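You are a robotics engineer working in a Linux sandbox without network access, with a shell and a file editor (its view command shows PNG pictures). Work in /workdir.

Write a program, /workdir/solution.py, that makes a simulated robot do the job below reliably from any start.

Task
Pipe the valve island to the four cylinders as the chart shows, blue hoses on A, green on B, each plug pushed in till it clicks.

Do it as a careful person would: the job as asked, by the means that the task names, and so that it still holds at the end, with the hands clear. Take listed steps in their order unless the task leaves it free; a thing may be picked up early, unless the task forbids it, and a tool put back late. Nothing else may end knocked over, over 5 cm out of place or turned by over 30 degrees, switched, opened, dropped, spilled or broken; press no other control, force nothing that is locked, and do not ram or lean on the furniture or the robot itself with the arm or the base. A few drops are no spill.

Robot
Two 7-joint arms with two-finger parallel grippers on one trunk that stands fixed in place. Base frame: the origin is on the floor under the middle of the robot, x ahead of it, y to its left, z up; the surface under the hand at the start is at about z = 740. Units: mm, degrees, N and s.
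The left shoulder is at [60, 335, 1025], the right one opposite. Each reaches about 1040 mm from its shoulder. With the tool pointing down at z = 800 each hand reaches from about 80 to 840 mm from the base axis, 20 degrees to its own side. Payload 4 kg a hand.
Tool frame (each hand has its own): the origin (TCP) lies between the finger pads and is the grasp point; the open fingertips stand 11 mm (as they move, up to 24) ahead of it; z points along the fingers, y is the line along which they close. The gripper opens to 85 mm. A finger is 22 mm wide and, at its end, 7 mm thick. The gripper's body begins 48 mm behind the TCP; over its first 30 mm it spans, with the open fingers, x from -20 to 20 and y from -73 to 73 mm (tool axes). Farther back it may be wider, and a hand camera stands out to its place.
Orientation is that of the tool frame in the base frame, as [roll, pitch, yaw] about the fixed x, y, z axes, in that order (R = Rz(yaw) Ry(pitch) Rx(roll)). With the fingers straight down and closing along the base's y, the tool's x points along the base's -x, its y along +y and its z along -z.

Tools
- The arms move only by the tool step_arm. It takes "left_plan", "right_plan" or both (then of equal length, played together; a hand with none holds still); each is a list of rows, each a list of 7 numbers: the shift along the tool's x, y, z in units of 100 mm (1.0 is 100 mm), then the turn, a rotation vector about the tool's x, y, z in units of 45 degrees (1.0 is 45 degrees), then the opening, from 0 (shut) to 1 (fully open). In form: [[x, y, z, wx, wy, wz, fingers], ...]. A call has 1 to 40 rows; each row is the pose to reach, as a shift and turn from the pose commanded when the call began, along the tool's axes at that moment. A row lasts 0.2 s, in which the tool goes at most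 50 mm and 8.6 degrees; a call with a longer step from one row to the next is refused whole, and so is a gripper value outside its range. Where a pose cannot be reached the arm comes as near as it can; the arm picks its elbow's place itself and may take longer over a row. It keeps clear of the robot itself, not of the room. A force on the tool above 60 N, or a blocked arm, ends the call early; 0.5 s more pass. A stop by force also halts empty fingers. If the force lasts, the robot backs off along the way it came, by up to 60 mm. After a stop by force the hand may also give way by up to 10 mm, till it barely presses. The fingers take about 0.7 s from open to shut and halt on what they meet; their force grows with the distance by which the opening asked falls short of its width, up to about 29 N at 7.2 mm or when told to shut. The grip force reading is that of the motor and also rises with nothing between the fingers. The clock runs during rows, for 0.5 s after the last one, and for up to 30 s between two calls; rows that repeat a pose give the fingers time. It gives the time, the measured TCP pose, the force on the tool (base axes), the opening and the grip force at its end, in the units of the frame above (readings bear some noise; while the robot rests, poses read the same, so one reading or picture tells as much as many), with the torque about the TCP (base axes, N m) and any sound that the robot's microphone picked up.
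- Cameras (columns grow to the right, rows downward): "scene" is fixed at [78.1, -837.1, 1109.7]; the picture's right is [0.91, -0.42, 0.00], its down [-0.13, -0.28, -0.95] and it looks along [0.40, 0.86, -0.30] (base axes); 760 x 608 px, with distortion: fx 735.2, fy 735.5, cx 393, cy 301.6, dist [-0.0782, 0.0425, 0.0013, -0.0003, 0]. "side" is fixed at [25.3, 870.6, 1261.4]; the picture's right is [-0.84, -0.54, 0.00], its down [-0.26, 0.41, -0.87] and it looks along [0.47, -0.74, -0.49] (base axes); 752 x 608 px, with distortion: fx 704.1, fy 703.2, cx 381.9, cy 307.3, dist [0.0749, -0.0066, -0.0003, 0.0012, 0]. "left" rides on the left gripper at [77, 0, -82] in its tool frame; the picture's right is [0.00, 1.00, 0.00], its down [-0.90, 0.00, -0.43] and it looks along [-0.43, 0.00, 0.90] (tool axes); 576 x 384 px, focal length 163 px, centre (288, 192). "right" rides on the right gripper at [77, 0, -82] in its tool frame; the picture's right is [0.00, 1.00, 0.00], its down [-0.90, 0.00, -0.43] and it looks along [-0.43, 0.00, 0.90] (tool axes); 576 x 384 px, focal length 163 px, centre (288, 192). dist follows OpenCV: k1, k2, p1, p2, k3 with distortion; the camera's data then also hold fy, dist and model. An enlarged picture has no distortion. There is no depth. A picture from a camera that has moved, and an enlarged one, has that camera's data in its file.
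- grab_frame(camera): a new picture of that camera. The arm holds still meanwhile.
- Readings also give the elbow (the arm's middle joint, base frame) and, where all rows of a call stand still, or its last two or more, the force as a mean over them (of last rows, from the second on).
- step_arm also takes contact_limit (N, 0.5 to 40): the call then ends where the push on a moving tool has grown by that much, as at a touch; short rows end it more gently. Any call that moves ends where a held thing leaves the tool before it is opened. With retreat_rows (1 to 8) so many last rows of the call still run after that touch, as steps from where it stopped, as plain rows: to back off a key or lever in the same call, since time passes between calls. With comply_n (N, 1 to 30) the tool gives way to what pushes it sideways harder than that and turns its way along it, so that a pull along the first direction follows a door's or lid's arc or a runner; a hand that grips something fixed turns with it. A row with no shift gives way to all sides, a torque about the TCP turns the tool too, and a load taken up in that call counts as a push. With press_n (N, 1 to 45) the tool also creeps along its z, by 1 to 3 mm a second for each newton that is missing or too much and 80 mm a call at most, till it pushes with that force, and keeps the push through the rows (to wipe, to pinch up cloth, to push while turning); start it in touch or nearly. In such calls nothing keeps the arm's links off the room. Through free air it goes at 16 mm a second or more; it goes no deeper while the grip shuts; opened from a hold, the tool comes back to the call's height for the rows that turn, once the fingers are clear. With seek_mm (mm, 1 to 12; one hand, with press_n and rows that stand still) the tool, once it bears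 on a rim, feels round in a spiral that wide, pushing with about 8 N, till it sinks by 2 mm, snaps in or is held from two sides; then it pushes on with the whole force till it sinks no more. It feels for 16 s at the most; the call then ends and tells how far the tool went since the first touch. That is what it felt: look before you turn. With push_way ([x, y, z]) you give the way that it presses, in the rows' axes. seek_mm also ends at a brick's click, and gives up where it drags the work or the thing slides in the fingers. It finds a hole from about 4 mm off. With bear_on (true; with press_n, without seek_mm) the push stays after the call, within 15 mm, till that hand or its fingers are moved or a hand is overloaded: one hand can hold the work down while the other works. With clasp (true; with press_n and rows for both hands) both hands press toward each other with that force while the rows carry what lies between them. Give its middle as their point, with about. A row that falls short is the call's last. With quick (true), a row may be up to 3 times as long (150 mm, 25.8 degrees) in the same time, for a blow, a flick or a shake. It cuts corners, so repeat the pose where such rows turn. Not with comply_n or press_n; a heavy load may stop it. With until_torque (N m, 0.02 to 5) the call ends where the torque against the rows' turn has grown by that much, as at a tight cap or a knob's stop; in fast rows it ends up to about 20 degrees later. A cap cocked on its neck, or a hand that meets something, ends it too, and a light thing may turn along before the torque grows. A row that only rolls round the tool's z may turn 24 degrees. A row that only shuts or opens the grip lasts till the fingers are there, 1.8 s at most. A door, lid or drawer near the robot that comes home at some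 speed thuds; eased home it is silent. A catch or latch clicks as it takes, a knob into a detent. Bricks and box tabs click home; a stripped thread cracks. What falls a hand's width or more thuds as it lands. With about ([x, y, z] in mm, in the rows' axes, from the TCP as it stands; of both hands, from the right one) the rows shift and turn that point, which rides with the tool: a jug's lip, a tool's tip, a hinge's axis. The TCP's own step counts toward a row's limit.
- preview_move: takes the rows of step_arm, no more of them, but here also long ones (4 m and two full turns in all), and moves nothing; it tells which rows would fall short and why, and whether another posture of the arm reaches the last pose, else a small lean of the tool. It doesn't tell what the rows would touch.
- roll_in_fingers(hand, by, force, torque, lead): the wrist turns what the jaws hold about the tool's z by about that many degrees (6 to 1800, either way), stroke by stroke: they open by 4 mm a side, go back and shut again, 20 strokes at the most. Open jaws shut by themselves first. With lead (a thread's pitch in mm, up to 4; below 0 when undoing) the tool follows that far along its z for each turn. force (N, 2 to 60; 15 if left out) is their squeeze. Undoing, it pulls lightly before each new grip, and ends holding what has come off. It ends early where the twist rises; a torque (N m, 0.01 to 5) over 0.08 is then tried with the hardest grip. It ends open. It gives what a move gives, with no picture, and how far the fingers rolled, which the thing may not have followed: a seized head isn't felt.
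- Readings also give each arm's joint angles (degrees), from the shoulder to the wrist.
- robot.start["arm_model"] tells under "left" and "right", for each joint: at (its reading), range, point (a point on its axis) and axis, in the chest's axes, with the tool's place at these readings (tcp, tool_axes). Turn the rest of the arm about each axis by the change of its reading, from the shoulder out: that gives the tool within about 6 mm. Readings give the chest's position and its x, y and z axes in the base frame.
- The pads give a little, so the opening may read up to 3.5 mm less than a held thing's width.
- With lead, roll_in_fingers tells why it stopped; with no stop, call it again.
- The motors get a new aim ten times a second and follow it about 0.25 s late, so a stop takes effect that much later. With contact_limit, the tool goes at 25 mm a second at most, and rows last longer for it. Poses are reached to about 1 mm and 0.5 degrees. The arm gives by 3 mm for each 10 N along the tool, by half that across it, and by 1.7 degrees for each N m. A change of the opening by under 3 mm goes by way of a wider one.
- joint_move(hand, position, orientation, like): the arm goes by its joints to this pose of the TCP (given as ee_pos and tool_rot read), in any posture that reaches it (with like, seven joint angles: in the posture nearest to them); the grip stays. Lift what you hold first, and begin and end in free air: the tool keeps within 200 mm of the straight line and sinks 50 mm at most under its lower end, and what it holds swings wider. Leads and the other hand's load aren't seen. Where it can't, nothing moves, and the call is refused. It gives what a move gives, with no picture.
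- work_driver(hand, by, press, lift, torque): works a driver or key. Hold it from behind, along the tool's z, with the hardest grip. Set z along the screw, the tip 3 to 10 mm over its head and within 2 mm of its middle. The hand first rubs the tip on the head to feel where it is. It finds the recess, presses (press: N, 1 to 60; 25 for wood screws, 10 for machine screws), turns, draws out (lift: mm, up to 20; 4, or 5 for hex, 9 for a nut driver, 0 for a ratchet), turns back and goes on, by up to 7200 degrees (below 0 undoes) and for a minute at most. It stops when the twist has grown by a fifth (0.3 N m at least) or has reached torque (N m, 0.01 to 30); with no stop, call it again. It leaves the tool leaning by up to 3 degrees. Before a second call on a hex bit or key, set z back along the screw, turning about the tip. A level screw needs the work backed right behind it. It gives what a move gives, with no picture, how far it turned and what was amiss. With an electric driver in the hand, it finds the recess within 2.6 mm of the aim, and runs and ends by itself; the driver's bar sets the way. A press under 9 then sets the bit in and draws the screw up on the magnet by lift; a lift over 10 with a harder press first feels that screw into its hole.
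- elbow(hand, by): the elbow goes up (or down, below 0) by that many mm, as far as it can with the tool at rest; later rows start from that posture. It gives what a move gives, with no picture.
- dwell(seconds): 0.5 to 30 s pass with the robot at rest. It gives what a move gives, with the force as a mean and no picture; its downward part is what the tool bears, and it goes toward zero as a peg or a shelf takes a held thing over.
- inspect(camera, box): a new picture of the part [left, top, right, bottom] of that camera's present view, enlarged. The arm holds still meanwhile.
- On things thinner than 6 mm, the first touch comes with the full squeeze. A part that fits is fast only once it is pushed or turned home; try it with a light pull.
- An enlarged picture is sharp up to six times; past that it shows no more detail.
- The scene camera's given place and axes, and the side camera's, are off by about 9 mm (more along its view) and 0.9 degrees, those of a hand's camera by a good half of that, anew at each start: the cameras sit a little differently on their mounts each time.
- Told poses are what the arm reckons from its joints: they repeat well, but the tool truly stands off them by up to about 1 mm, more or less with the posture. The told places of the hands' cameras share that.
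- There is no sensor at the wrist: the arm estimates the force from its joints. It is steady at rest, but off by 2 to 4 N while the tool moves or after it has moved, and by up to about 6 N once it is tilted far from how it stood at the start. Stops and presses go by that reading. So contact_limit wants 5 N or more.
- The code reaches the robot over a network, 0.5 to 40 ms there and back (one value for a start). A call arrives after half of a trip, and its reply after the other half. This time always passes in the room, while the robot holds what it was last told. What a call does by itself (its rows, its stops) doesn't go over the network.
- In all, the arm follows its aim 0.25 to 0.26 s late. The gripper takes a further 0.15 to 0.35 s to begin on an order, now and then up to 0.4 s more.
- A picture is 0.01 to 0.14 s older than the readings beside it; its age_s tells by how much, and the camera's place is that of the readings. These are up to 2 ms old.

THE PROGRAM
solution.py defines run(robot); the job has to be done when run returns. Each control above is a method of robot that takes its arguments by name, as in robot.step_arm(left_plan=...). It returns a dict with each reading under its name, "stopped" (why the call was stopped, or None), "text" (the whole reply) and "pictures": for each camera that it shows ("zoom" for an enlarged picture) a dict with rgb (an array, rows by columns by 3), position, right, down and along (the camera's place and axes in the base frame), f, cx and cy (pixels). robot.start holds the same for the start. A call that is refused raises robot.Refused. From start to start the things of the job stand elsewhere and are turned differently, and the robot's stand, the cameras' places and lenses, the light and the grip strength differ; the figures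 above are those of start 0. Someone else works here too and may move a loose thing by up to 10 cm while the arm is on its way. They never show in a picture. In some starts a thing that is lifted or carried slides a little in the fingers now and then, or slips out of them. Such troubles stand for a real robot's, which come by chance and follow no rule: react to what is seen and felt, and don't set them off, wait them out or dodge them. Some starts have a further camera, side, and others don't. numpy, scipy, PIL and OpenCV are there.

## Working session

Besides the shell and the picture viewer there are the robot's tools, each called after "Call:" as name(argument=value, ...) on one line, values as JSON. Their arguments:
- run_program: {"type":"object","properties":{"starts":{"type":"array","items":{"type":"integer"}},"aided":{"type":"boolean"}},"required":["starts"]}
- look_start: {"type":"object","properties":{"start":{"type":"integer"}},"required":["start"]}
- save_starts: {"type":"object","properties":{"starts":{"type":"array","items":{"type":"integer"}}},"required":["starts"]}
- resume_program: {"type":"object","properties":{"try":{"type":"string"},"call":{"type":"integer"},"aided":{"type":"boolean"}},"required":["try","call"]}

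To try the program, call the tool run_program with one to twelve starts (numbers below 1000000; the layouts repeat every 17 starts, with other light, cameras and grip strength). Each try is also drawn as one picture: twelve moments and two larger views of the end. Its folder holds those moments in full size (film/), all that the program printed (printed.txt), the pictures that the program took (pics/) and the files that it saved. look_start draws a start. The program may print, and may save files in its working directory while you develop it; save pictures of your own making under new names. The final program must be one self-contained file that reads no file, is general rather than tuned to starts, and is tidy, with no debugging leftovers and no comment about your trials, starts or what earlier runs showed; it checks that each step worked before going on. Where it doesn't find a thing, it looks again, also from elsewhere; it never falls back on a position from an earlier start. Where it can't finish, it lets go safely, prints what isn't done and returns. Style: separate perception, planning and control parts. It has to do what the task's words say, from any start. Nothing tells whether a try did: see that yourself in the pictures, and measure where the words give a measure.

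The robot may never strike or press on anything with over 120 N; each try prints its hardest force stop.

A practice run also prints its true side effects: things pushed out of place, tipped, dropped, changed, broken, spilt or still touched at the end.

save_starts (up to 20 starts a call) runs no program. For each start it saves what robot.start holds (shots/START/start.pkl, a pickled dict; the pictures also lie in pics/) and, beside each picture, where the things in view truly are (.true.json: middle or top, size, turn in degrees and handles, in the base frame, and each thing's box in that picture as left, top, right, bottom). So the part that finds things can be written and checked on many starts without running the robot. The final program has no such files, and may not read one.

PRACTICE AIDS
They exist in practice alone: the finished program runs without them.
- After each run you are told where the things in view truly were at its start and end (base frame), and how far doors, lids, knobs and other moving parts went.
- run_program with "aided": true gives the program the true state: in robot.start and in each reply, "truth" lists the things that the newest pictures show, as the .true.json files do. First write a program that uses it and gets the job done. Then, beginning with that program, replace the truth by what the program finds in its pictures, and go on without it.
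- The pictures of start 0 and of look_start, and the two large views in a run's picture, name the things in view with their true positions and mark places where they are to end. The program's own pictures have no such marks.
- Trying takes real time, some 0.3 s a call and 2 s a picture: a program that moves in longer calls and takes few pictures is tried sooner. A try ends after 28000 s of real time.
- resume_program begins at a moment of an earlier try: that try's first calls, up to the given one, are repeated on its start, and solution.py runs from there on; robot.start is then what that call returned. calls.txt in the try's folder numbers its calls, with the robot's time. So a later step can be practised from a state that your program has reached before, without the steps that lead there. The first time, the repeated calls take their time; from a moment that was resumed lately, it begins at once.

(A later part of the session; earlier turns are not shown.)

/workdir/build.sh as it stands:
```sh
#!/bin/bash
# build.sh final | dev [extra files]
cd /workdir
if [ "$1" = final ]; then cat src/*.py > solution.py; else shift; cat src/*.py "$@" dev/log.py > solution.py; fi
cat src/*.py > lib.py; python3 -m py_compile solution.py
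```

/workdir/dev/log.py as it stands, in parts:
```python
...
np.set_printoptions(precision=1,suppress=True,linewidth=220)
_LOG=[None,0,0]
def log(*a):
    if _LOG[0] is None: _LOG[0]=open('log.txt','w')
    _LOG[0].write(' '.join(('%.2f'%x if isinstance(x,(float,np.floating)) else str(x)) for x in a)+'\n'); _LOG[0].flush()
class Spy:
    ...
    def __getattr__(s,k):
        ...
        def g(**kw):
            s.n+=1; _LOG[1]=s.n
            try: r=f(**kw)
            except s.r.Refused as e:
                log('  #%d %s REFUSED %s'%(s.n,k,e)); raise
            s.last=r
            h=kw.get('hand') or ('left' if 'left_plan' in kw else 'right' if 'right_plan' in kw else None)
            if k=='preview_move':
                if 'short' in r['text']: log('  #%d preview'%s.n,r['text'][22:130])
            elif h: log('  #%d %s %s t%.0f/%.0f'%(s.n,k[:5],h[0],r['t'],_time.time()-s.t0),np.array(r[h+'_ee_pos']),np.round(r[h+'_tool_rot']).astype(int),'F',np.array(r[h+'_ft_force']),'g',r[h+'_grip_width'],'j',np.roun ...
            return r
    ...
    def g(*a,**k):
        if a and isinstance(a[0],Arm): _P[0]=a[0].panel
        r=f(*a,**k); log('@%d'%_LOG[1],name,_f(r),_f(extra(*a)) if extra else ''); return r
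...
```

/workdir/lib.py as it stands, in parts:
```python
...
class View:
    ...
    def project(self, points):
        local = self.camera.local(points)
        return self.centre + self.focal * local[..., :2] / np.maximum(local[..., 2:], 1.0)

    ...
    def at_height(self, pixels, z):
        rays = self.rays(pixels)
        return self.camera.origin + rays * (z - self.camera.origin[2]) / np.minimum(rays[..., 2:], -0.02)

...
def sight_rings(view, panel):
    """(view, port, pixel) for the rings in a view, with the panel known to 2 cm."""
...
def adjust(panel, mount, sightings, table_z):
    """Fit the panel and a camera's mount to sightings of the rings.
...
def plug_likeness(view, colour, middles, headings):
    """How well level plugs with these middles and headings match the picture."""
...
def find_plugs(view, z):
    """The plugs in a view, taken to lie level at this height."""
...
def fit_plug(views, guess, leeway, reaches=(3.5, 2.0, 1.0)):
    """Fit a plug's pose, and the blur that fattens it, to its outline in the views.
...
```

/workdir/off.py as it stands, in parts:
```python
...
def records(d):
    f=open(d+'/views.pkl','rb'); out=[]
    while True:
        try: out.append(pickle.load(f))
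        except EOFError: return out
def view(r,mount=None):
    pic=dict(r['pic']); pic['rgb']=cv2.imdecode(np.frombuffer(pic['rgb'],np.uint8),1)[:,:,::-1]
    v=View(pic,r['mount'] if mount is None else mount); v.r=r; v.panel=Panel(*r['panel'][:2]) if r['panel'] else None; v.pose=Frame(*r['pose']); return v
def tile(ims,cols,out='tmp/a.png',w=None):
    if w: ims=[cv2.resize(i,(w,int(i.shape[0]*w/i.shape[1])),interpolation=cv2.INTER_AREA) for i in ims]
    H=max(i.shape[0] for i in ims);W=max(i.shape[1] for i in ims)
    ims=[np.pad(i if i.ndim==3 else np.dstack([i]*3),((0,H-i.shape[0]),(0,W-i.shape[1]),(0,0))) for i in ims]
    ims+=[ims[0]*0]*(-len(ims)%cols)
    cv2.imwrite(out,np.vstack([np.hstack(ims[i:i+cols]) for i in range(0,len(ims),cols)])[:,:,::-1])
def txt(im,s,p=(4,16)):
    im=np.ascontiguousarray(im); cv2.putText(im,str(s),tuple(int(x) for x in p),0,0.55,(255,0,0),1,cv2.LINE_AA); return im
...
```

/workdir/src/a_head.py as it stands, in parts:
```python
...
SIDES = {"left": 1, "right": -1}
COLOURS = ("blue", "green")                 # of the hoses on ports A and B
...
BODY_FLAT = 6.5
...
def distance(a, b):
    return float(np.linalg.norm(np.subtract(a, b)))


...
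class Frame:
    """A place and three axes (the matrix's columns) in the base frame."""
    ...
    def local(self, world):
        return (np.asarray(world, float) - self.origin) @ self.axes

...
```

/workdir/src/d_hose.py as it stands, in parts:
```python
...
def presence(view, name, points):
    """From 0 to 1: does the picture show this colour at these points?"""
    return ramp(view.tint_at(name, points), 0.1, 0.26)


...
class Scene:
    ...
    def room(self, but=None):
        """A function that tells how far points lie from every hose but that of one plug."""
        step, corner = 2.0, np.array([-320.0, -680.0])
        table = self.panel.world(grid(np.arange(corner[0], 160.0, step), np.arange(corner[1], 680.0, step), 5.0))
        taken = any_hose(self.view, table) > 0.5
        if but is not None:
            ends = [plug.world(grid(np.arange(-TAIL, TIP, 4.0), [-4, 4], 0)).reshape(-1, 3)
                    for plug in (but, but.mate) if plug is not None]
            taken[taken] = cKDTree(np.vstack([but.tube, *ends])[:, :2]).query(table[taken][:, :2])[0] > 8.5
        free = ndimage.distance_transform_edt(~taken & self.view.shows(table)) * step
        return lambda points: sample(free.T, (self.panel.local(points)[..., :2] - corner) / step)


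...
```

View /workdir/tmp/a.png

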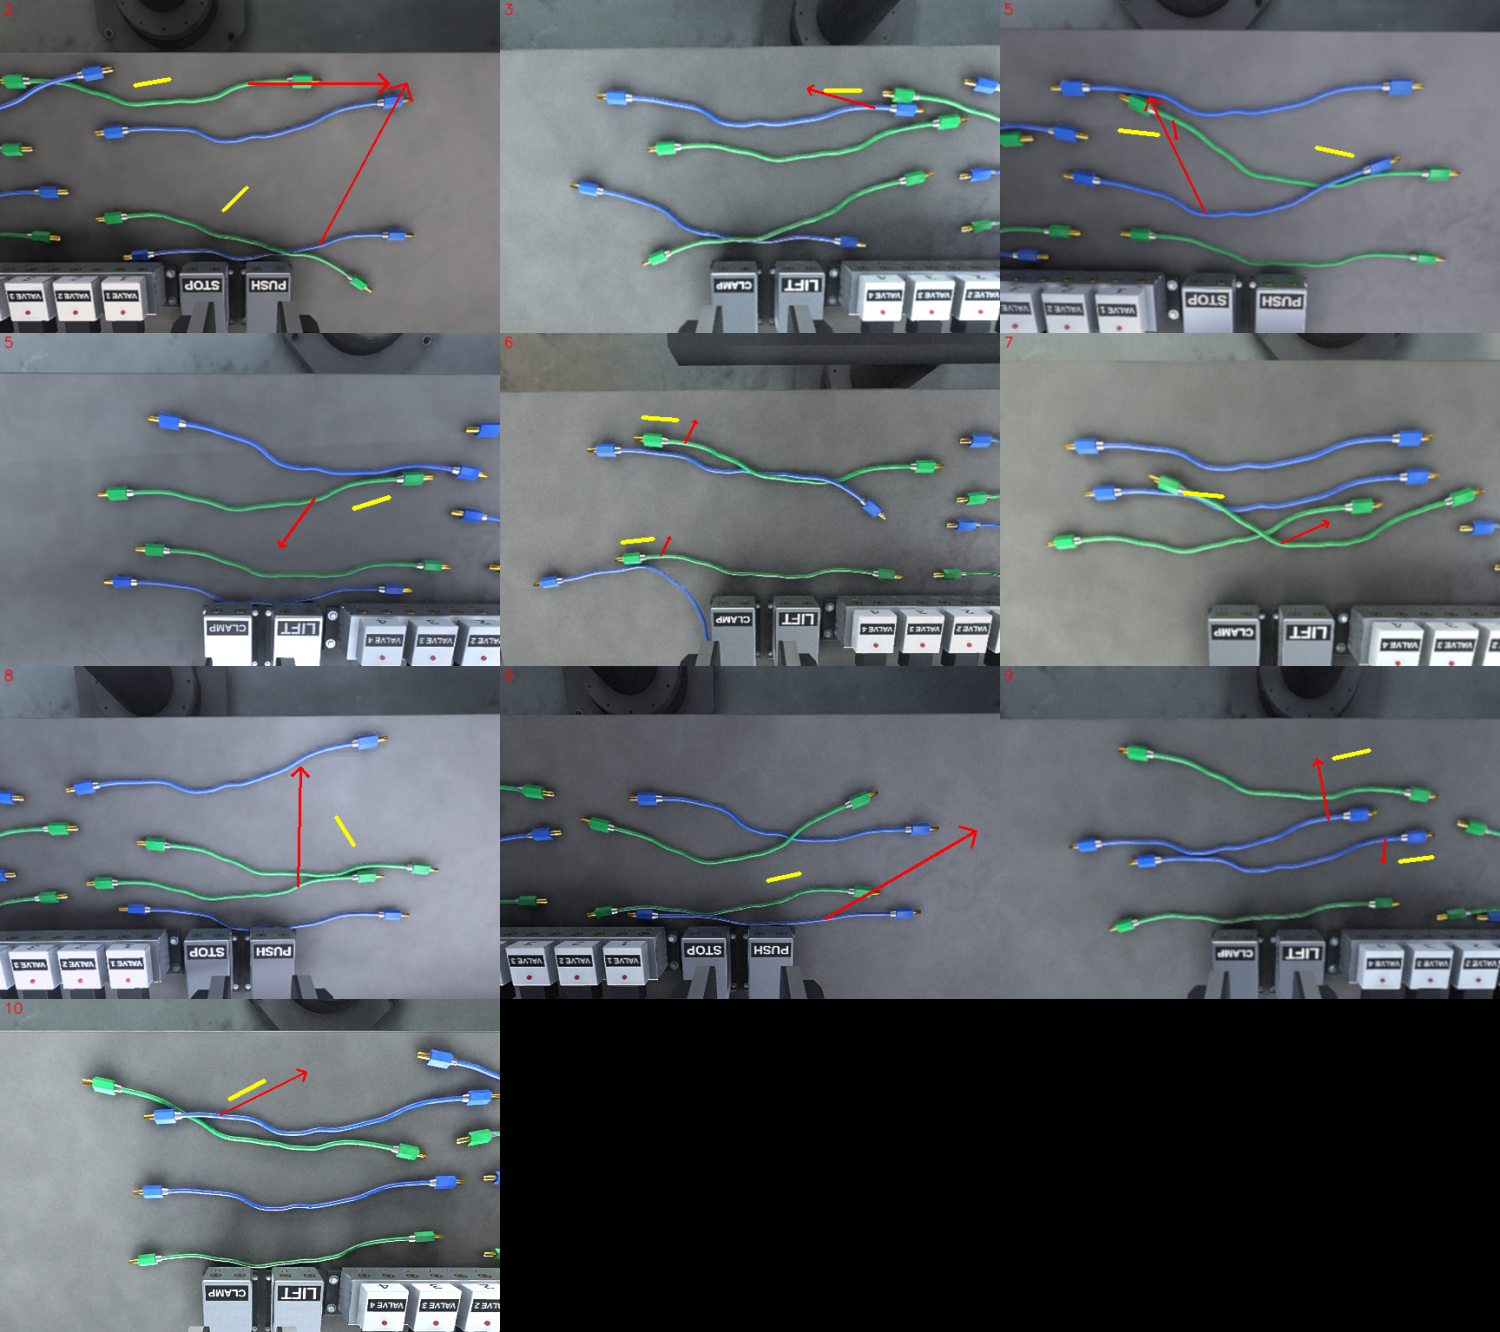

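```bash
cd /workdir && python3 - <<'E'
p='src/d_hose.py'; s=open(p).read()
s=s.replace('''[0] > 8.5
''','''[0] > 8.5
            taken |= presence(self.view, COLOURS[but.colour == COLOURS[0]], table) > 0.5
''')
open(p,'w').write(s)
p='dev/log.py'; s=open(p).read()
s=s.replace("            s.last=r\n","            s.last=r\n            if r.get('t',0)>_TMAX: raise TimeoutError('dev limit')\n").replace("_LOG=[None,0,0]","_LOG=[None,0,0]; _TMAX=330")
open(p,'w').write(s)
E
./build.sh dev
```

```text
(no output)
```

Call:
run_program(starts=[1,7], aided=true)

```text
start 1: the program ran to its end; ended at 332 s after 290 calls; force stops 0; side effects: none; picture: runs/009_start1/film.png
truly, at the start (base frame, mm): blue air hose middle [406.0, 288.0, 743.0]; blue hose plug middle [381.0, 473.0, 747.0], turned 4.0 degrees; blue hose plug middle [408.0, 101.0, 747.0], turned 4.0 degrees; green air hose middle [466.0, 250.0, 743.0]; green hose plug middle [454.0, 437.0, 747.0], turned 0.0 degrees; green hose plug middle [452.0, 64.0, 747.0], turned 0.0 degrees; blue air hose middle [497.0, 312.0, 743.0]; blue hose plug middle [484.0, 499.0, 747.0], turned 0.0 degrees; blue hose plug middle [486.0, 126.0, 747.0], turned 0.0 degrees; green air hose middle [565.0, 266.0, 743.0]; green hose plug middle [584.0, 452.0, 747.0], turned -10.0 degrees; green hose plug middle [522.0, 84.0, 747.0], turned -9.0 degrees; blue air hose middle [543.0, -263.0, 743.0]; blue hose plug middle [561.0, -78.0, 747.0], turned -11.0 degrees; blue hose plug middle [497.0, -443.0, 747.0], turned -12.0 degrees; green air hose middle [579.0, -129.0, 743.0]
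truly, at the end (base frame, mm): blue air hose middle [406.0, 288.0, 743.0]; blue hose plug middle [381.0, 473.0, 747.0], turned 4.0 degrees; blue hose plug middle [408.0, 101.0, 747.0], turned 4.0 degrees; green air hose middle [466.0, 250.0, 743.0]; green hose plug middle [454.0, 437.0, 747.0], turned 0.0 degrees; green hose plug middle [452.0, 64.0, 747.0], turned 0.0 degrees; blue air hose middle [497.0, 312.0, 743.0]; blue hose plug middle [484.0, 499.0, 747.0], turned 0.0 degrees; blue hose plug middle [486.0, 126.0, 747.0], turned 0.0 degrees; green air hose middle [497.0, 181.0, 758.0]; green hose plug middle [530.0, 356.0, 747.0], turned -33.0 degrees; green hose plug middle [576.0, 55.0, 786.0], turned 90.0 degrees; blue air hose middle [543.0, -263.0, 743.0]; blue hose plug middle [561.0, -78.0, 747.0], turned -11.0 degrees; blue hose plug middle [497.0, -443.0, 747.0], turned -12.0 degrees; green air hose middle [579.0, -129.0, 743.0]
DEV CRASH   if not self.note(self.robot.step_arm(**plan, **options)):
                     ~~~~~~~~~~~~~~~~~~~^^^^^^^^^^^^^^^^^^^
  File "solution.py", line 1345, in g
    if r.get('t',0)>_TMAX: raise TimeoutError('dev limit')
                           ^^^^^^^^^^^^^^^^^^^^^^^^^^^^^^^
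TimeoutError: dev limit

start 7: the program ran to its end; ended at 330 s after 257 calls; force stops 0; side effects: air blue1 hose v is still touched; picture: runs/009_start7/film.png
truly, at the start (base frame, mm): blue air hose middle [539.0, 340.0, 743.0]; blue hose plug middle [535.0, 526.0, 747.0], turned -2.0 degrees; blue hose plug middle [519.0, 154.0, 747.0], turned -2.0 degrees; green air hose middle [505.0, 278.0, 743.0]; green hose plug middle [509.0, 464.0, 747.0], turned -5.0 degrees; green hose plug middle [477.0, 93.0, 747.0], turned -5.0 degrees; blue air hose middle [589.0, 249.0, 743.0]; blue hose plug middle [568.0, 435.0, 747.0], turned 3.0 degrees; blue hose plug middle [587.0, 62.0, 747.0], turned 3.0 degrees; green air hose middle [656.0, 301.0, 743.0]; green hose plug middle [652.0, 488.0, 747.0], turned -2.0 degrees; green hose plug middle [636.0, 115.0, 747.0], turned -2.0 degrees; blue air hose middle [504.0, -219.0, 743.0]; blue hose plug middle [488.0, -33.0, 747.0], turned 1.0 degrees; blue hose plug middle [496.0, -406.0, 747.0], turned 1.0 degrees; green air hose middle [595.0, -262.0, 743.0]
truly, at the end (base frame, mm): blue air hose middle [530.0, 157.0, 758.0]; blue hose plug middle [676.0, 243.0, 786.0], turned -90.0 degrees; blue hose plug middle [487.0, 0.0, 747.0], turned 27.0 degrees; green air hose middle [576.0, 165.0, 773.0]; green hose plug middle [675.0, 213.0, 786.0], turned -90.0 degrees; green hose plug middle [676.0, 115.0, 786.0], turned 91.0 degrees; blue air hose middle [599.0, 207.0, 773.0]; blue hose plug middle [675.0, 330.0, 786.0], turned -90.0 degrees; blue hose plug middle [676.0, 85.0, 786.0], turned 90.0 degrees; green air hose middle [600.0, 177.0, 771.0]; green hose plug middle [676.0, 300.0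, 786.0], turned -90.0 degrees; green hose plug middle [676.0, 55.0, 786.0], turned 90.0 degrees; blue air hose middle [504.0, -219.0, 743.0]; blue hose plug middle [488.0, -33.0, 747.0], turned 3.0 degrees; blue hose plug middle [496.0, -406.0, 747.0], turned 1.0 degrees; green air hose middle [595.0, -262.0, 743.0]
DEV CRASH   if not self.note(self.robot.step_arm(**plan, **options)):
                     ~~~~~~~~~~~~~~~~~~~^^^^^^^^^^^^^^^^^^^
  File "solution.py", line 1345, in g
    if r.get('t',0)>_TMAX: raise TimeoutError('dev limit')
                           ^^^^^^^^^^^^^^^^^^^^^^^^^^^^^^^
TimeoutError: dev limit
```

```bash
cd /workdir; for d in runs/009*; do echo $d; grep -v "^  #" $d/log.txt | cut -c1-190 | head -50; done
```

```text
runs/009_start1
@9 spot_panel True <579.9 35.8 740.0 h0.1 p0.0>
@14 survey Scene#14(5 plugs,2 paired) 
@15 feel_table None <579.9 35.8 740.0 h0.1 p0.0>
@31 adjust (<585.2 40.9 740.0 h0.1 p0.0>,[-0.2  0.1 -0.   4.6  3.2 -1. ],0.11) 
@42 survey Scene#42(5 plugs,2 paired) 
@46 feel_table None <585.2 40.9 740.6 h0.1 p0.0>
@55 adjust (<586.8 42.8 740.6 h0.8 p0.0>,[-0.1  0.3  0.1 -2.4  3.1 -7.6],0.22) 
@62 read_chart (arr,arr,arr,arr) 
@62 match_words (1,0,3,2) 
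@67 survey Scene#67(12 plugs,8 paired) 
@67 choose_start (0.34,g<-61.4 46.2 6.5 h-97.6 p0.0>,7) 
@73 examine (g<-64.6 47.0 6.5 h-98.8 p-0.0>,#70) 
@77 take True (15.20,[ 0.1  0.7 -0.1],roll,0.00)
@80 line_up (g<-3.4 1.3 18.0 h179.8 p-1.2>,<-0.5 15.0 45.4 h0.8 p0.0>) (g<-3.1 0.0 18.2 h-179.9 p-0.1>,7)
@82 enter True 
@85 push_home True 
@87 seat True 7
@90 survey Scene#90(11 plugs,6 paired) 
@90 free_ends ((-15.71,g<-54.6 312.6 6.5 h60.0 p0.0>)) 
@96 examine (None,#93) 
@99 survey Scene#99(11 plugs,6 paired) 
@99 free_ends ((-15.69,g<-55.0 312.5 6.5 h60.0 p0.0>)) 
@105 examine (g<-53.1 312.2 6.5 h56.9 p-0.0>,#102) 
@105 plan_shift None 
@108 survey Scene#108(11 plugs,6 paired) 
@108 free_ends ((-15.37,g<-55.1 312.6 6.5 h60.0 p0.0>)) 
@114 examine (g<-53.4 312.4 6.5 h57.0 p-0.0>,#111) 
@114 plan_shift None 
@117 survey Scene#117(11 plugs,6 paired) 
@117 free_ends ((-15.64,g<-55.3 312.5 6.5 h60.0 p0.0>)) 
@123 examine (g<-53.4 312.1 6.5 h56.9 p-0.0>,#120) 
@123 plan_shift None 
@126 survey Scene#126(11 plugs,8 paired) 
@126 free_ends ((-15.33,g<-55.2 313.2 6.5 h60.0 p0.0>)) 
@132 examine (g<-53.7 311.6 9.1 h56.8 p-3.3>,#129) 
@132 plan_shift None 
@135 survey Scene#135(11 plugs,6 paired) 
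@135 free_ends ((-14.90,g<-54.5 313.1 6.5 h60.0 p0.0>)) 
@141 examine (g<-54.2 312.4 6.5 h57.0 p-0.0>,#138) 
@141 plan_shift Shift(<-91.7 241.1 3.0 h80.8 p0.0> r3 -> <-229.0 146.2 4.5 h95.8 p0.0>) 
@144 find_tube <-91.7 241.1 3.0 h78.8 p0.0> 
@144 shift_hose False 
@144 plan_shift Shift(<-91.7 241.1 3.0 h80.8 p0.0> r3 -> <-229.0 146.2 4.5 h95.8 p0.0>) 
@147 find_tube <-91.7 241.1 3.0 h78.8 p0.0> 
@147 shift_hose False 
@147 plan_shift Shift(<-91.7 241.1 3.0 h80.8 p0.0> r3 -> <-229.0 146.2 4.5 h95.8 p0.0>) 
@150 find_tube <-91.7 241.1 3.0 h78.8 p0.0> 
@150 shift_hose False 
@153 survey Scene#153(11 plugs,6 paired) 
@153 free_ends ((-15.19,g<-54.9 313.0 6.5 h60.0 p0.0>)) 
runs/009_start7
@9 spot_panel True <694.8 49.7 740.0 h-0.0 p-0.0>
@14 survey Scene#14(4 plugs,0 paired) 
@15 feel_table None <694.8 49.7 740.0 h-0.0 p-0.0>
@31 adjust (<684.5 39.6 740.1 h0.1 p0.0>,[ 0.1 -0.5 -0.2 -3.  -3.7 13.8],0.19) 
@42 survey Scene#42(6 plugs,4 paired) 
@46 feel_table None <684.5 39.6 740.0 h0.1 p0.0>
@55 adjust (<686.2 39.8 740.0 h0.4 p0.0>,[-0.4  0.   0.1 -1.6  2.3 -9.1],0.14) 
@62 read_chart (arr,arr,arr,arr) 
@62 match_words (1,0,3,2) 
@67 survey Scene#67(12 plugs,8 paired) 
@67 choose_start (0.41,g<-48.5 77.1 6.5 h-88.3 p0.0>,7) 
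@73 examine (g<-49.0 78.3 6.5 h-92.1 p-0.0>,#70) 
@77 take True (14.80,[ 0.  -0.1 -0.7],roll,10.00)
@80 line_up (g<-2.7 -1.0 20.8 h-179.3 p-0.2>,<-0.4 14.4 45.6 h0.4 p0.0>) (g<-3.0 0.0 20.8 h179.8 p0.1>,7)
@82 enter True 
@85 push_home True 
@87 seat True 7
@90 survey Scene#90(11 plugs,6 paired) 
@90 free_ends ((-15.09,g<-90.9 318.5 6.5 h72.5 p0.0>)) 
@96 examine (g<-89.9 316.9 6.5 h69.2 p-0.0>,#93) 
@96 plan_shift Shift(<-110.1 267.7 3.0 h73.4 p0.0> r3 -> <-213.6 197.8 4.5 h88.4 p0.0>) 
@99 find_tube <-107.2 266.9 3.0 h75.4 p0.0> 
@103 take True (4.30,[ 0.1 -2.1 -3.6],roll,0.00)
@107 shift_hose True 
@110 survey Scene#110(11 plugs,6 paired) 
@110 free_ends ((-16.31,g<-230.9 261.6 6.5 h93.8 p0.0>)) 
@116 examine (g<-230.1 262.6 6.5 h89.2 p-0.0>,#113) 
@120 take True (15.10,[-0.7  0.1  0.2],roll,0.00)
@123 line_up (g<-4.5 -0.7 17.5 h179.9 p-0.9>,<0.5 259.7 46.5 h0.4 p0.0>) (g<-2.3 0.0 17.9 h-179.8 p0.2>,1)
@125 enter True 
@128 push_home True 
@130 seat True 1
@133 survey Scene#133(10 plugs,6 paired) 
@133 choose_start (1.52,b<-116.2 394.4 6.5 h89.0 p0.0>,0) 
@139 examine (b<-114.2 392.0 6.5 h92.3 p-0.0>,#136) 
@143 take True (15.10,[-0.3  0.3  0.2],roll,0.00)
@146 line_up (b<-4.2 -1.2 17.2 h179.6 p-1.1>,<0.3 289.5 46.4 h0.4 p0.0>) (b<-2.8 0.0 17.9 h-179.9 p-0.3>,0)
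@148 enter True 
@151 push_home True 
@153 seat True 0
@156 survey Scene#156(9 plugs,4 paired) 
@156 free_ends ((-14.44,b<-97.2 -2.7 6.5 h-60.0 p0.0>)) 
@162 examine (b<-99.8 -1.1 6.5 h-57.7 p-0.0>,#159) 
@166 take True (15.10,[0.3 0.4 0.2],roll,0.00)
@169 line_up (b<-2.9 -1.5 18.0 h-179.9 p-0.0>,<-0.1 44.4 45.8 h0.4 p0.0>) (b<-3.1 0.0 17.9 h179.8 p0.4>,6)
@171 enter True 
@174 push_home True 
@176 seat True 6
@179 survey Scene#179(8 plugs,4 paired) 
@179 choose_start (1.58,b<-164.7 116.5 6.5 h-92.0 p0.0>,4) 
```

```bash
cd /workdir && cat > show.py <<'E'
from off import *
# show.py cols width dir:n,n,n dir:n
ims=[]
for a in sys.argv[3:]:
    d,ns=a.split(':'); R={r['n']:r for r in records(glob.glob('runs/%s_start%s'%tuple(d.split('/')))[0])}
    for n in ns.split(','):
        n=int(n); n=sorted(R)[n] if n<0 else max(k for k in R if k<=n); ims.append(txt(view(R[n]).rgb.copy(),'%s #%d %s'%(d,n,R[n]['who'])))
tile(ims,int(sys.argv[1]),w=int(sys.argv[2]))
E
cat > lg.sh <<'E'
#!/bin/bash
# lg.sh run start from to
awk -v a=$3 -v b=$4 '{n=$1; gsub(/[#@]/,"",n); if(n+0>=a&&n+0<=b)print}' runs/$1_start$2/log.txt | grep -v " look " | sed -E 's/ +/ /g; s/\/[0-9]+ / /; s/step_ //' | if [ -z "$5" ]; then sed -E 's/ j \[[^]]*\]//'; else cat; fi | cut -c1-200
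E
chmod +x lg.sh; ./lg.sh 009 7 10 15 j; ./lg.sh 009 7 43 46; ./lg.sh 009 7 74 87;  ./lg.sh 009 7 100 107; python3 show.py 3 500 009/1:90,93,96,80,144 009/7:93,99,110,133,179,-3,-2
```

```text
 #10 preview short: row 1 (row 1: joint 3, 5 at its end (1 is at the shoulder); short by 172.0 mm and 15.0 degrees; anoth
 #11 preview short: row 1 (row 1: joint 3, 5 at its end (1 is at the shoulder); short by 236.0 mm and 21.0 degrees; anoth
 #13 r t39 [ 641.9 -347.4 1058.1] [-168 0 180] F [ 1.9 0.2 -2.5] g 20.90 j [-173 -40 -168 47 -176 -93 2] 
@14 survey Scene#14(4 plugs,0 paired) 
 #15 preview short: row 1, 2 (row 1: joint 1, 5 at its end (1 is at the shoulder); short by 152.0 mm and 9.0 degrees; ano
@15 feel_table None <694.8 49.7 740.0 h-0.0 p-0.0>
 #44 l t65 [714.6 410.1 789.2] [ 180 0 -180] F [ 1.4 -1.3 1.1] g 15.10 
 #45 l t69 [713.3 409.7 763.8] [-180 0 -180] F [ 1. -0.3 3.1] g 15.70 stopped in row 16 (left hand): the force on the tool changed by as much as was asked; the commanded pose now l
 #46 l t70 [713.7 409.8 862.1] [-180 0 -180] F [ 1. -0.9 -0.4] g 15.10 
@46 feel_table None <684.5 39.6 740.0 h0.1 p0.0>
 #75 l t101 [630.5 120.9 785.4] [170 0 88] F [-0.5 1.2 1.9] g 21.20 
 #76 l t102 [633.1 120.9 766.8] [170 0 88] F [0.1 0.2 2.1] g 21.20 
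 #77 l t104 [633.1 121. 766.9] [170 0 88] F [0.2 0.1 2.1] g 14.80 
@77 take True (14.80,[ 0. -0.1 -0.7],roll,10.00)
 #78 l t108 [642.4 54.2 806.9] [ 180 0 -180] F [-1. -0.2 -0.1] g 14.80 
 #79 l t109 [648.9 54.4 806.1] [-180 0 -180] F [-1.6 0. -0.7] g 14.80 
@80 line_up (g<-2.7 -1.0 20.8 h-179.3 p-0.2>,<-0.4 14.4 45.6 h0.4 p0.0>) (g<-3.0 0.0 20.8 h179.8 p0.1>,7)
 #81 l t111 [654.4 55.4 806.7] [ 180 0 -179] F [-1.8 -1.3 -0.4] g 14.80 
 #82 l t112 [663.2 54.8 806.7] [ 180 0 -179] F [-4.5 -0.3 1. ] g 14.80 
@82 enter True 
 #83 l t114 [671.3 54.9 806.5] [ 180 -1 -179] F [-2.4 -1.3 0.7] g 14.80 snap stopped in row 8 (left hand): the force on the tool changed by as much as was asked; the commanded pose now li
 #84 l t116 [670.8 55.1 806.1] [-180 0 -179] F [ 6.8 -3.9 -1.4] g 14.80 
 #85 l t116 [670.8 55.1 806.2] [-180 0 -179] F [ 3.2 -3.6 -0.1] g 14.80 
@85 push_home True 
 #86 l t118 [670.9 55.1 806.2] [-180 0 -179] F [-1.7 -1.8 1.5] g 19.30 
 #87 l t119 [669. 54.6 862.7] [-180 0 -179] F [ 0.3 -1.1 1.3] g 19.60 
@87 seat True 7
 #101 l t133 [576.9 305.3 784.3] [-180 0 -104] F [-0.2 0.1 1.1] g 12.40 
 #102 l t134 [577.8 305.6 767.7] [-180 0 -105] F [-0.2 -0.5 7.2] g 12.40 
 #103 l t136 [579.3 305.4 767.9] [-180 0 -105] F [ 2.4 -2. 5.6] g 4.30 
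@103 take True (4.30,[ 0.1 -2.1 -3.6],roll,0.00)
 #104 l t139 [469.6 236.2 785.7] [179 0 -92] F [ 0.5 -0.7 0.3] g 4.30 
 #105 l t140 [471.3 237.2 765.9] [-180 0 -92] F [ 1.4 -1.2 2.1] g 4.30 
 #106 l t141 [471.2 237.3 766. ] [-180 0 -92] F [ 1. -1.3 1.2] g 8.80 
 #107 l t142 [471.3 237.3 862.2] [-180 0 -92] F [-0.7 -1.2 -0.2] g 8.80 
@107 shift_hose True 
```

View /workdir/tmp/a.png

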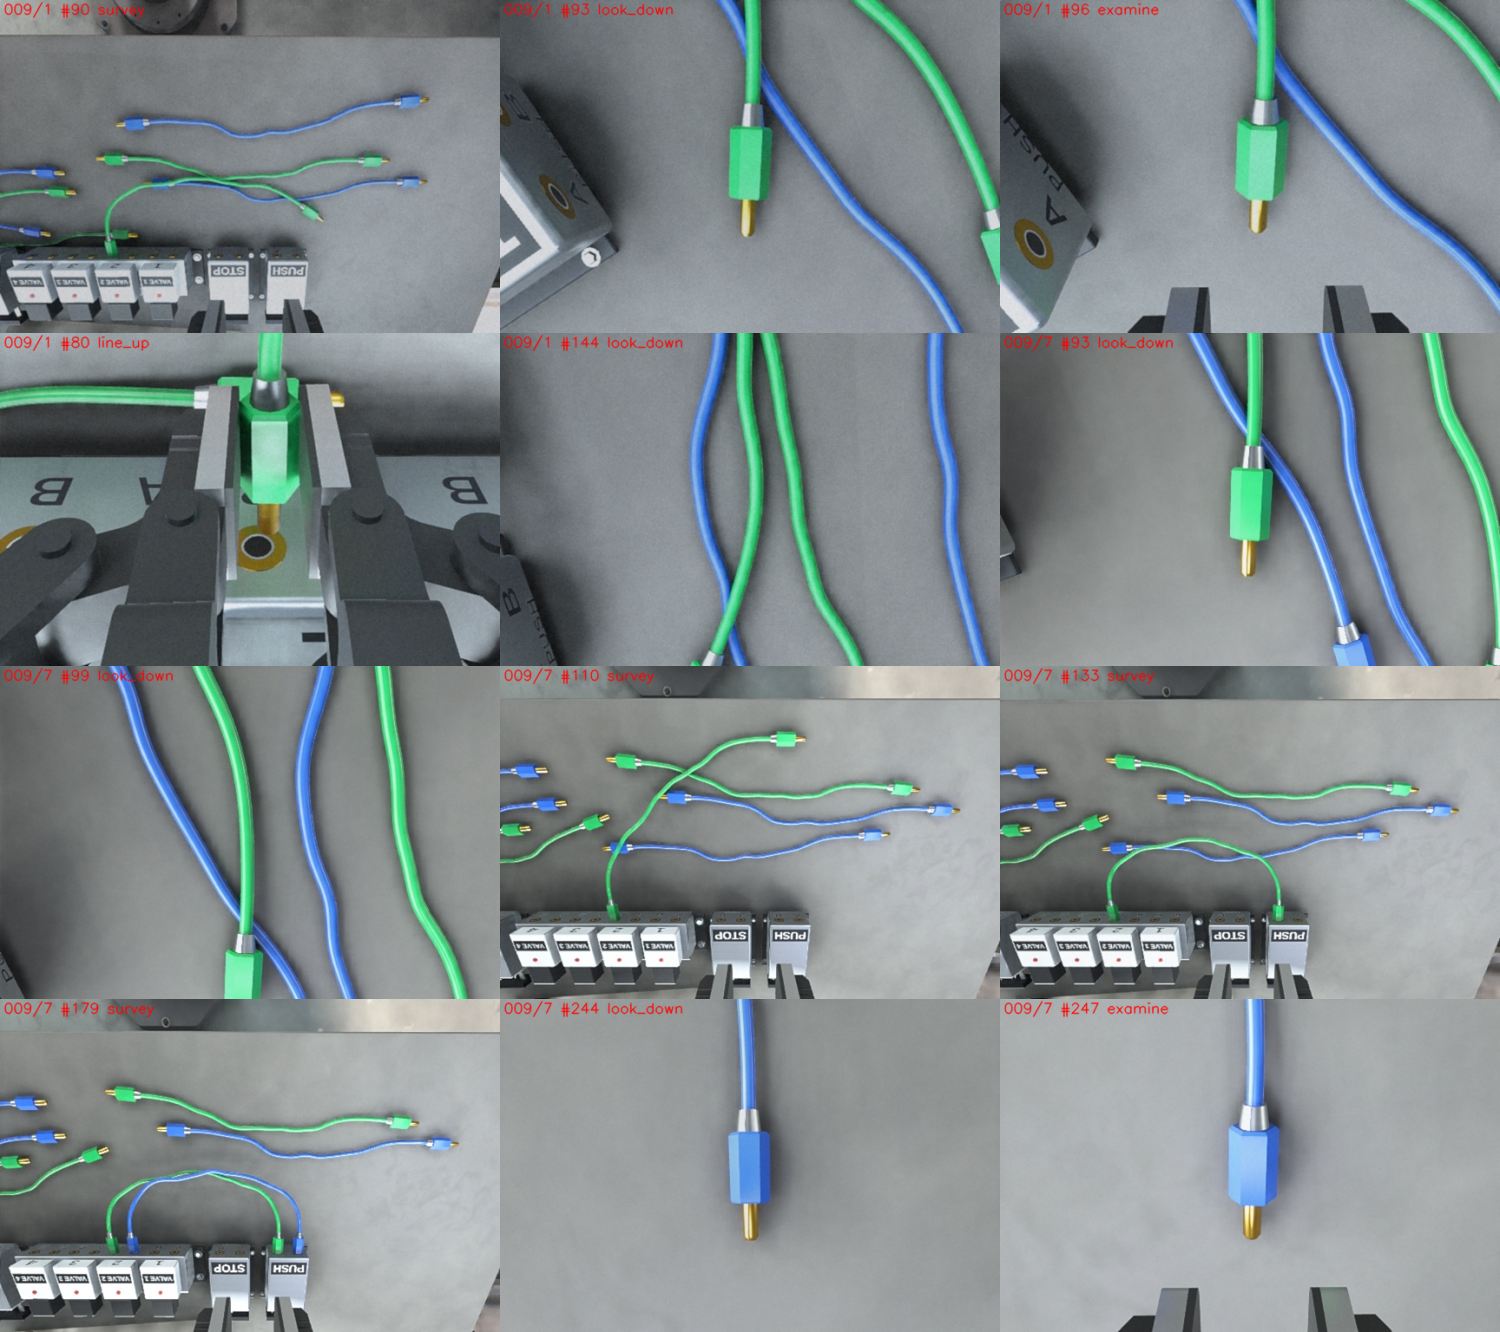

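```bash
cd /workdir && ./lg.sh 009 7 3 70 j | grep "#" | sed -E 's/F \[[^]]*\] g [0-9.]*//' | cut -c1-110 | head -32; grep -h "stopped" runs/009_start7/log.txt | head -1; grep "@.* \(line_up\|take\|push_home F\|enter F\)" runs/009_start7/log.txt | tail -8 | cut -c1-150; grep -c . runs/009_start7/calls.txt; ./lg.sh 009 7 200 260 j | grep " 1[01][0-9][0-9]\.[0-9 ]\]" | cut -c1-150
```

```text
 #3 joint l t18 [ 390.4 500.2 1109.6] [-180 0 180]  j [ -79 40 -102 85 -140 -101 -17] 
 #4 joint r t32 [ 389.8 -500.1 1109.7] [-180 0 -180]  j [ -79 40 -102 85 -140 -102 -16] 
 #6 l t32 [ 389.2 499.7 1110.6] [-180 0 180]  j [ -79 40 -102 84 -140 -102 -17] 
 #8 r t36 [ 402.4 0.6 1031.3] [-180 32 180]  j [ -81 -20 -127 102 -168 -45 -58] 
 #10 preview short: row 1 (row 1: joint 3, 5 at its end (1 is at the shoulder); short by 172.0 mm and 15.0 deg
 #11 preview short: row 1 (row 1: joint 3, 5 at its end (1 is at the shoulder); short by 236.0 mm and 21.0 deg
 #13 r t39 [ 641.9 -347.4 1058.1] [-168 0 180]  j [-173 -40 -168 47 -176 -93 2] 
@14 survey Scene#14(4 plugs,0 paired) 
 #15 preview short: row 1, 2 (row 1: joint 1, 5 at its end (1 is at the shoulder); short by 152.0 mm and 9.0 d
 #16 preview short: row 1 (row 1: joint 3, 5 at its end (1 is at the shoulder); short by 161.0 mm and 8.0 degr
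 #17 preview short: row 1 (row 1: joint 3, 5 at its end (1 is at the shoulder); short by 261.0 mm and 20.0 deg
 #19 r t43 [598.7 -79.7 839.9] [-168 0 -180]  j [-148 -54 -171 61 -176 -71 -28] 
 #21 preview short: row 1 (row 1: joint 3, 5 at its end (1 is at the shoulder); short by 1.0 mm and 44.0 degre
 #22 preview short: row 1 (row 1: joint 3, 5 at its end (1 is at the shoulder); short by 1.0 mm and 50.0 degre
 #23 preview short: row 1 (row 1: joint 3, 5 at its end (1 is at the shoulder); short by 1.0 mm and 39.0 degre
 #25 r t46 [600.1 -80.3 840.4] [-180 14 110]  j [-144 -52 -166 66 -176 -64 -99] 
 #27 preview short: row 1 (row 1: joint 3, 5 at its end (1 is at the shoulder); short by 1.0 mm and 50.0 degre
 #28 preview short: row 1 (row 1: joint 3, 5 at its end (1 is at the shoulder); short by 1.0 mm and 92.0 degre
 #30 r t50 [599.7 -81. 840.1] [-168 0 -110]  j [-151 -44 -176 81 -172 -47 38] 
 #32 r t52 [595.4 -79.3 862.1] [-168 0 -110]  j [-151 -42 -176 80 -172 -49 38] 
 #33 preview short: row 1 (row 1: joint 3, 5 at its end (1 is at the shoulder); short by 49.0 mm and 24.0 degr
 #34 preview short: row 1 (row 1: joint 3, 5 at its end (1 is at the shoulder); short by 112.0 mm and 57.0 deg
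 #36 r t54 [ 674.6 -191.7 899.8] [-168 10 -180]  j [-155 -47 -165 65 -176 -63 -18] 
 #38 preview short: row 1 (row 1: joint 1, 5 at its end (1 is at the shoulder); short by 224.0 mm and 9.0 degr
 #39 joint r t59 [ 390.5 -499.6 1110.3] [ 180 0 -180]  j [ -79 40 -102 85 -140 -102 -17] 
 #41 l t61 [ 631. 421.4 1058.1] [ 180 0 -180]  j [ -31 54 -76 47 -125 -106 -17] 
@42 survey Scene#42(6 plugs,4 paired) 
 #44 l t65 [714.6 410.1 789.2] [ 180 0 -180]  j [ -26 76 -68 50 -115 -83 -20] 
 #45 l t69 [713.3 409.7 763.8] [-180 0 -180]  j [ -27 78 -67 52 -114 -80 -21] stopped in row 16 (left hand): t
 #46 l t70 [713.7 409.8 862.1] [-180 0 -180]  j [ -25 71 -69 46 -118 -89 -17] 
 #48 l t72 [589.6 169. 840. ] [-180 0 -180]  j [ -14 64 -70 78 -120 -78 -57] 
 #51 l t75 [589.9 170.1 840.5] [-180 0 110]  j [ -15 70 -79 79 -112 -84 9] 
  #45 step_ l t69/45 [713.3 409.7 763.8] [-180    0 -180] F [ 1.  -0.3  3.1] g 15.70 j [ -27   78  -67   52 -114  -80  -21]  stopped in row 16 (left hand): the force on the tool changed by as much as was asked; the commanded pose now l
@169 line_up (b<-2.9 -1.5 18.0 h-179.9 p-0.0>,<-0.1 44.4 45.8 h0.4 p0.0>) (b<-3.1 0.0 17.9 h179.8 p0.4>,6)
@189 take True (15.10,[ 0.5 -0.7 -0.4],roll,-0.00)
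@205 take True (15.10,[-0.2  0.1 -0.1],roll,0.00)
@208 line_up (g<-2.7 -0.9 18.2 h-179.9 p-0.5>,<0.0 74.6 46.0 h0.4 p0.0>) (g<-2.8 0.0 18.2 h-179.8 p0.0>,5)
@228 take True (15.10,[ 0.1  0.3 -0.7],roll,0.00)
@231 line_up (g<-4.0 -1.0 18.3 h179.7 p-1.0>,<0.1 172.4 46.1 h0.4 p0.0>) (g<-3.1 0.0 18.8 h-179.9 p-0.1>,3)
@251 take True (15.10,[-0.2  0.  -0.5],roll,0.00)
@254 line_up (b<-4.1 -0.9 18.0 h179.8 p-0.8>,<0.3 202.4 46.3 h0.4 p0.0>) (b<-2.9 0.0 18.6 h-179.9 p-0.3>,2)
257
 #217 l t281 [ 602.6 261.1 1089.1] [-180 0 -180] F [ 0.4 -1.7 0.9] g 20.90 j [ -17 49 -77 50 -130 -107 -34] 
 #240 l t309 [ 601.4 260.5 1088.8] [-180 0 -180] F [0.3 0. 1. ] g 20.90 j [ -17 49 -76 51 -131 -106 -34] 
```

```bash
cd /workdir && cat > t5.py <<'E'
from off import *
R={r['n']:r for r in records('runs/009_start1')}
ims=[]
for n in (93,102,129):
    a,b=view(R[n]),view(R[n+3]); tz=a.panel.origin[2]
    p=min(find_plugs(a,tz+6.5),key=lambda p:distance(p.origin,a.r['point']))
    heights = np.arange(tz + BODY_FLAT, p.origin[2] + 24.0, 1.5)
    places = np.array([a.at_height(a.project(p.origin), z) for z in heights])
    print(np.round(plug_likeness(b, p.colour, places, np.full(len(places), p.heading))[0],2).tolist())
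    f,q=fit_plug([a,b],p,[4,4,4,8,8,8]); print(a.panel.local(f.origin),f.pitch,q,[(f.local(g.origin),round(k,2)) for g,k in (fit_plug([v],f,[2,2,.1,1,1,1]) for v in (a,b))])
# calibration residual check
for d in ('runs/009_start1','runs/009_start7'):
  for arm in SIDES:
    V=[view(r) for r in records(d) if r['arm']==arm and r['who'] in('calibrate','read_labels')]
    for W in (V[:3],V):
        S=sum((sight_rings(v,v.panel) for v in W),[]); p,m,e=adjust(V[0].panel,np.zeros(6),S,V[0].panel.origin[2]); print(arm,len(S),p.origin,round(p.heading,2),m,round(e,2))
E
python3 t5.py
```

```text
[0.7699999809265137, 0.8299999833106995, 0.8600000143051147, 0.8799999952316284, 0.8500000238418579, 0.7699999809265137, 0.7900000214576721, 0.6499999761581421, 0.6000000238418579, 0.6100000143051147, 0.6000000238418579, 0.5, 0.44999998807907104, 0.44999998807907104, 0.4000000059604645, 0.30000001192092896, 0.30000001192092896]
[-52.9 311.9   8.6] -4.333057813131971 0.13139735480161013 [(array([-0., -0.,  0.]), 1.0), (array([-0.9,  1.4,  0. ]), 1.0)]
[0.9800000190734863, 0.9900000095367432, 1.0, 1.0, 0.8899999856948853, 0.8799999952316284, 0.7900000214576721, 0.6200000047683716, 0.6000000238418579, 0.5899999737739563, 0.5899999737739563, 0.47999998927116394, 0.47999998927116394, 0.4300000071525574, 0.3700000047683716, 0.2800000011920929, 0.2800000011920929]
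[-53.3 312.2   6.9] -2.6605897165397345 0.8936170212765957 [(array([ 0.1, -0.2,  0. ]), 1.0), (array([-0.3,  0.7,  0. ]), 1.0)]
[0.8199999928474426, 0.9200000166893005, 1.0, 1.0, 1.0, 0.8899999856948853, 0.8899999856948853, 0.800000011920929, 0.6399999856948853, 0.6000000238418579, 0.5899999737739563, 0.5899999737739563, 0.5, 0.47999998927116394, 0.41999998688697815, 0.3799999952316284, 0.2800000011920929]
[-53.7 311.6   8.7] -2.716743354429773 0.8366877515813687 [(array([ 0. , -0.1,  0. ]), 1.0), (array([-0.3,  0.8, -0. ]), 1.0)]
left 13 [586.8  42.8 740.6] 0.81 [-0.1  0.3  0.1 -2.4  3.1 -7.6] 0.21
left 17 [585.8  42.1 740.6] 0.31 [-0.   0.2  0.6 -2.1  3.2 -7.7] 0.18
right 14 [585.2  40.9 740. ] 0.1 [-0.2  0.1 -0.   4.6  3.2 -1.1] 0.11
right 18 [585.4  40.8 740. ] 0.04 [-0.2  0.1  0.   4.7  3.1 -1. ] 0.1
left 13 [686.3  39.9 740. ] 0.37 [-0.4 -0.   0.  -1.3  2.4 -9.1] 0.11
left 17 [685.5  39.3 740. ] 0.06 [-0.4 -0.1  0.3 -0.9  2.3 -9. ] 0.1
right 17 [684.5  39.6 740.1] 0.09 [ 0.1 -0.5 -0.2 -3.  -3.7 13.8] 0.18
right 21 [684.8  39.4 740.1] -0.04 [ 0.1 -0.5 -0.  -2.9 -3.7 13.8] 0.18
```

```bash
cd /workdir && cat > t5.py <<'E'
from off import *
for d in ('runs/009_start1','runs/009_start7'):
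    D={}
    for r in records(d):
        D.setdefault(r['who'],[]).append(Frame(*r['pose']).local(r['pic']['position']))
    for k,v in D.items(): print(k,np.round(np.mean(v,0),2).tolist(),np.round(np.std(v,0),2).tolist())
R={r['n']:r for r in records('runs/009_start1')}
for n in (93,102,111,120,129):
  o=[]
  for m in (n,n+3):
    a=view(R[m]); tz=a.panel.origin[2]
    p=min(find_plugs(a,tz+6.5),key=lambda p:distance(p.origin,a.r['point']))
    f,q=fit_plug([a],p,[4,4,.01,.1,.1,8]); o+=[a.panel.local(f.origin),a.r['pic'].get('age_s'),a.r['pic']['cx'],a.r['pic']['cy'],a.focal,a.rgb.shape]
  print(*o)
E
python3 t5.py; ./lg.sh 009 1 90 105 j
```

```text
spot_panel [77.17, 0.36, -82.2] [0.0, 0.0, 0.0]
survey [77.16, 1.23, -81.24] [0.15, 0.23, 0.23]
calibrate [77.05, 0.36, -81.53] [0.65, 0.45, 0.38]
read_labels [77.14, 0.74, -81.55] [0.1, 0.55, 0.15]
read_chart [77.36, 1.18, -81.49] [0.0, 0.0, 0.0]
look_down [75.92, 0.75, -81.21] [0.46, 0.32, 0.16]
examine [76.02, 0.84, -81.18] [0.54, 0.32, 0.11]
line_up [77.29, 1.26, -81.3] [0.0, 0.0, 0.0]
spot_panel [76.32, -0.31, -81.76] [0.0, 0.0, 0.0]
survey [76.43, -0.9, -81.29] [0.13, 0.27, 0.18]
calibrate [76.67, -0.24, -81.35] [0.63, 0.39, 0.34]
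read_labels [76.5, -0.78, -81.39] [0.01, 0.42, 0.23]
read_chart [76.79, -1.03, -80.9] [0.0, 0.0, 0.0]
look_down [77.07, -0.18, -81.3] [0.92, 0.58, 0.21]
examine [76.98, -0.2, -81.32] [1.0, 0.52, 0.12]
line_up [76.33, -0.98, -81.37] [0.14, 0.21, 0.09]
[-52.8 311.9   6.5] 0.105 289.7 467.8 569.4 (384, 576, 3) [-54.3 312.4   6.5] 0.115 295.5 249.4 813.4 (384, 576, 3)
[-53.1 312.2   6.5] 0.113 289.7 460.8 569.4 (384, 576, 3) [-54.1 312.3   6.5] 0.136 290.5 254.3 813.4 (384, 576, 3)
[-53.4 312.4   6.5] 0.104 293.2 457.3 569.4 (384, 576, 3) [-54.2 312.8   6.5] 0.137 290.5 254.3 813.4 (384, 576, 3)
[-53.4 312.1   6.5] 0.123 289.7 467.8 569.4 (384, 576, 3) [-54.1 312.6   6.5] 0.122 295.5 254.3 813.4 (384, 576, 3)
[-53.5 311.6   6.5] 0.111 293.2 464.3 569.4 (384, 576, 3) [-54.1 312.4   6.5] 0.134 295.5 249.4 813.4 (384, 576, 3)
@90 survey Scene#90(11 plugs,6 paired) 
@90 free_ends ((-15.71,g<-54.6 312.6 6.5 h60.0 p0.0>)) 
 #92 l t122 [567.5 422.1 865.9] [-180 0 -120] F [ 0. -1.1 -0.5] g 21.20 j [ -44 58 -69 86 -125 -74 -91] 
 #95 l t123 [528.4 353. 862.2] [-180 0 -120] F [ 1.2 -0.5 -1.2] g 21.20 j [ -40 54 -70 96 -126 -70 -103] 
@96 examine (None,#93) 
 #98 l t126 [ 502.6 259.9 1089.9] [ 180 0 -179] F [-0.5 -0.9 0.3] g 21.20 j [ -31 45 -92 74 -133 -103 -50] 
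@99 survey Scene#99(11 plugs,6 paired) 
@99 free_ends ((-15.69,g<-55.0 312.5 6.5 h60.0 p0.0>)) 
 #101 l t132 [566.5 420.9 864.8] [-180 0 -120] F [ 0.4 -1.8 -0.8] g 21.20 j [ -44 59 -70 86 -124 -75 -92] 
 #104 l t133 [528.8 354.3 862.3] [-180 0 -121] F [-0.4 0.2 -0.6] g 21.20 j [ -41 55 -71 96 -124 -71 -103] 
@105 examine (g<-53.1 312.2 6.5 h56.9 p-0.0>,#102) 
@105 plan_shift None 
```

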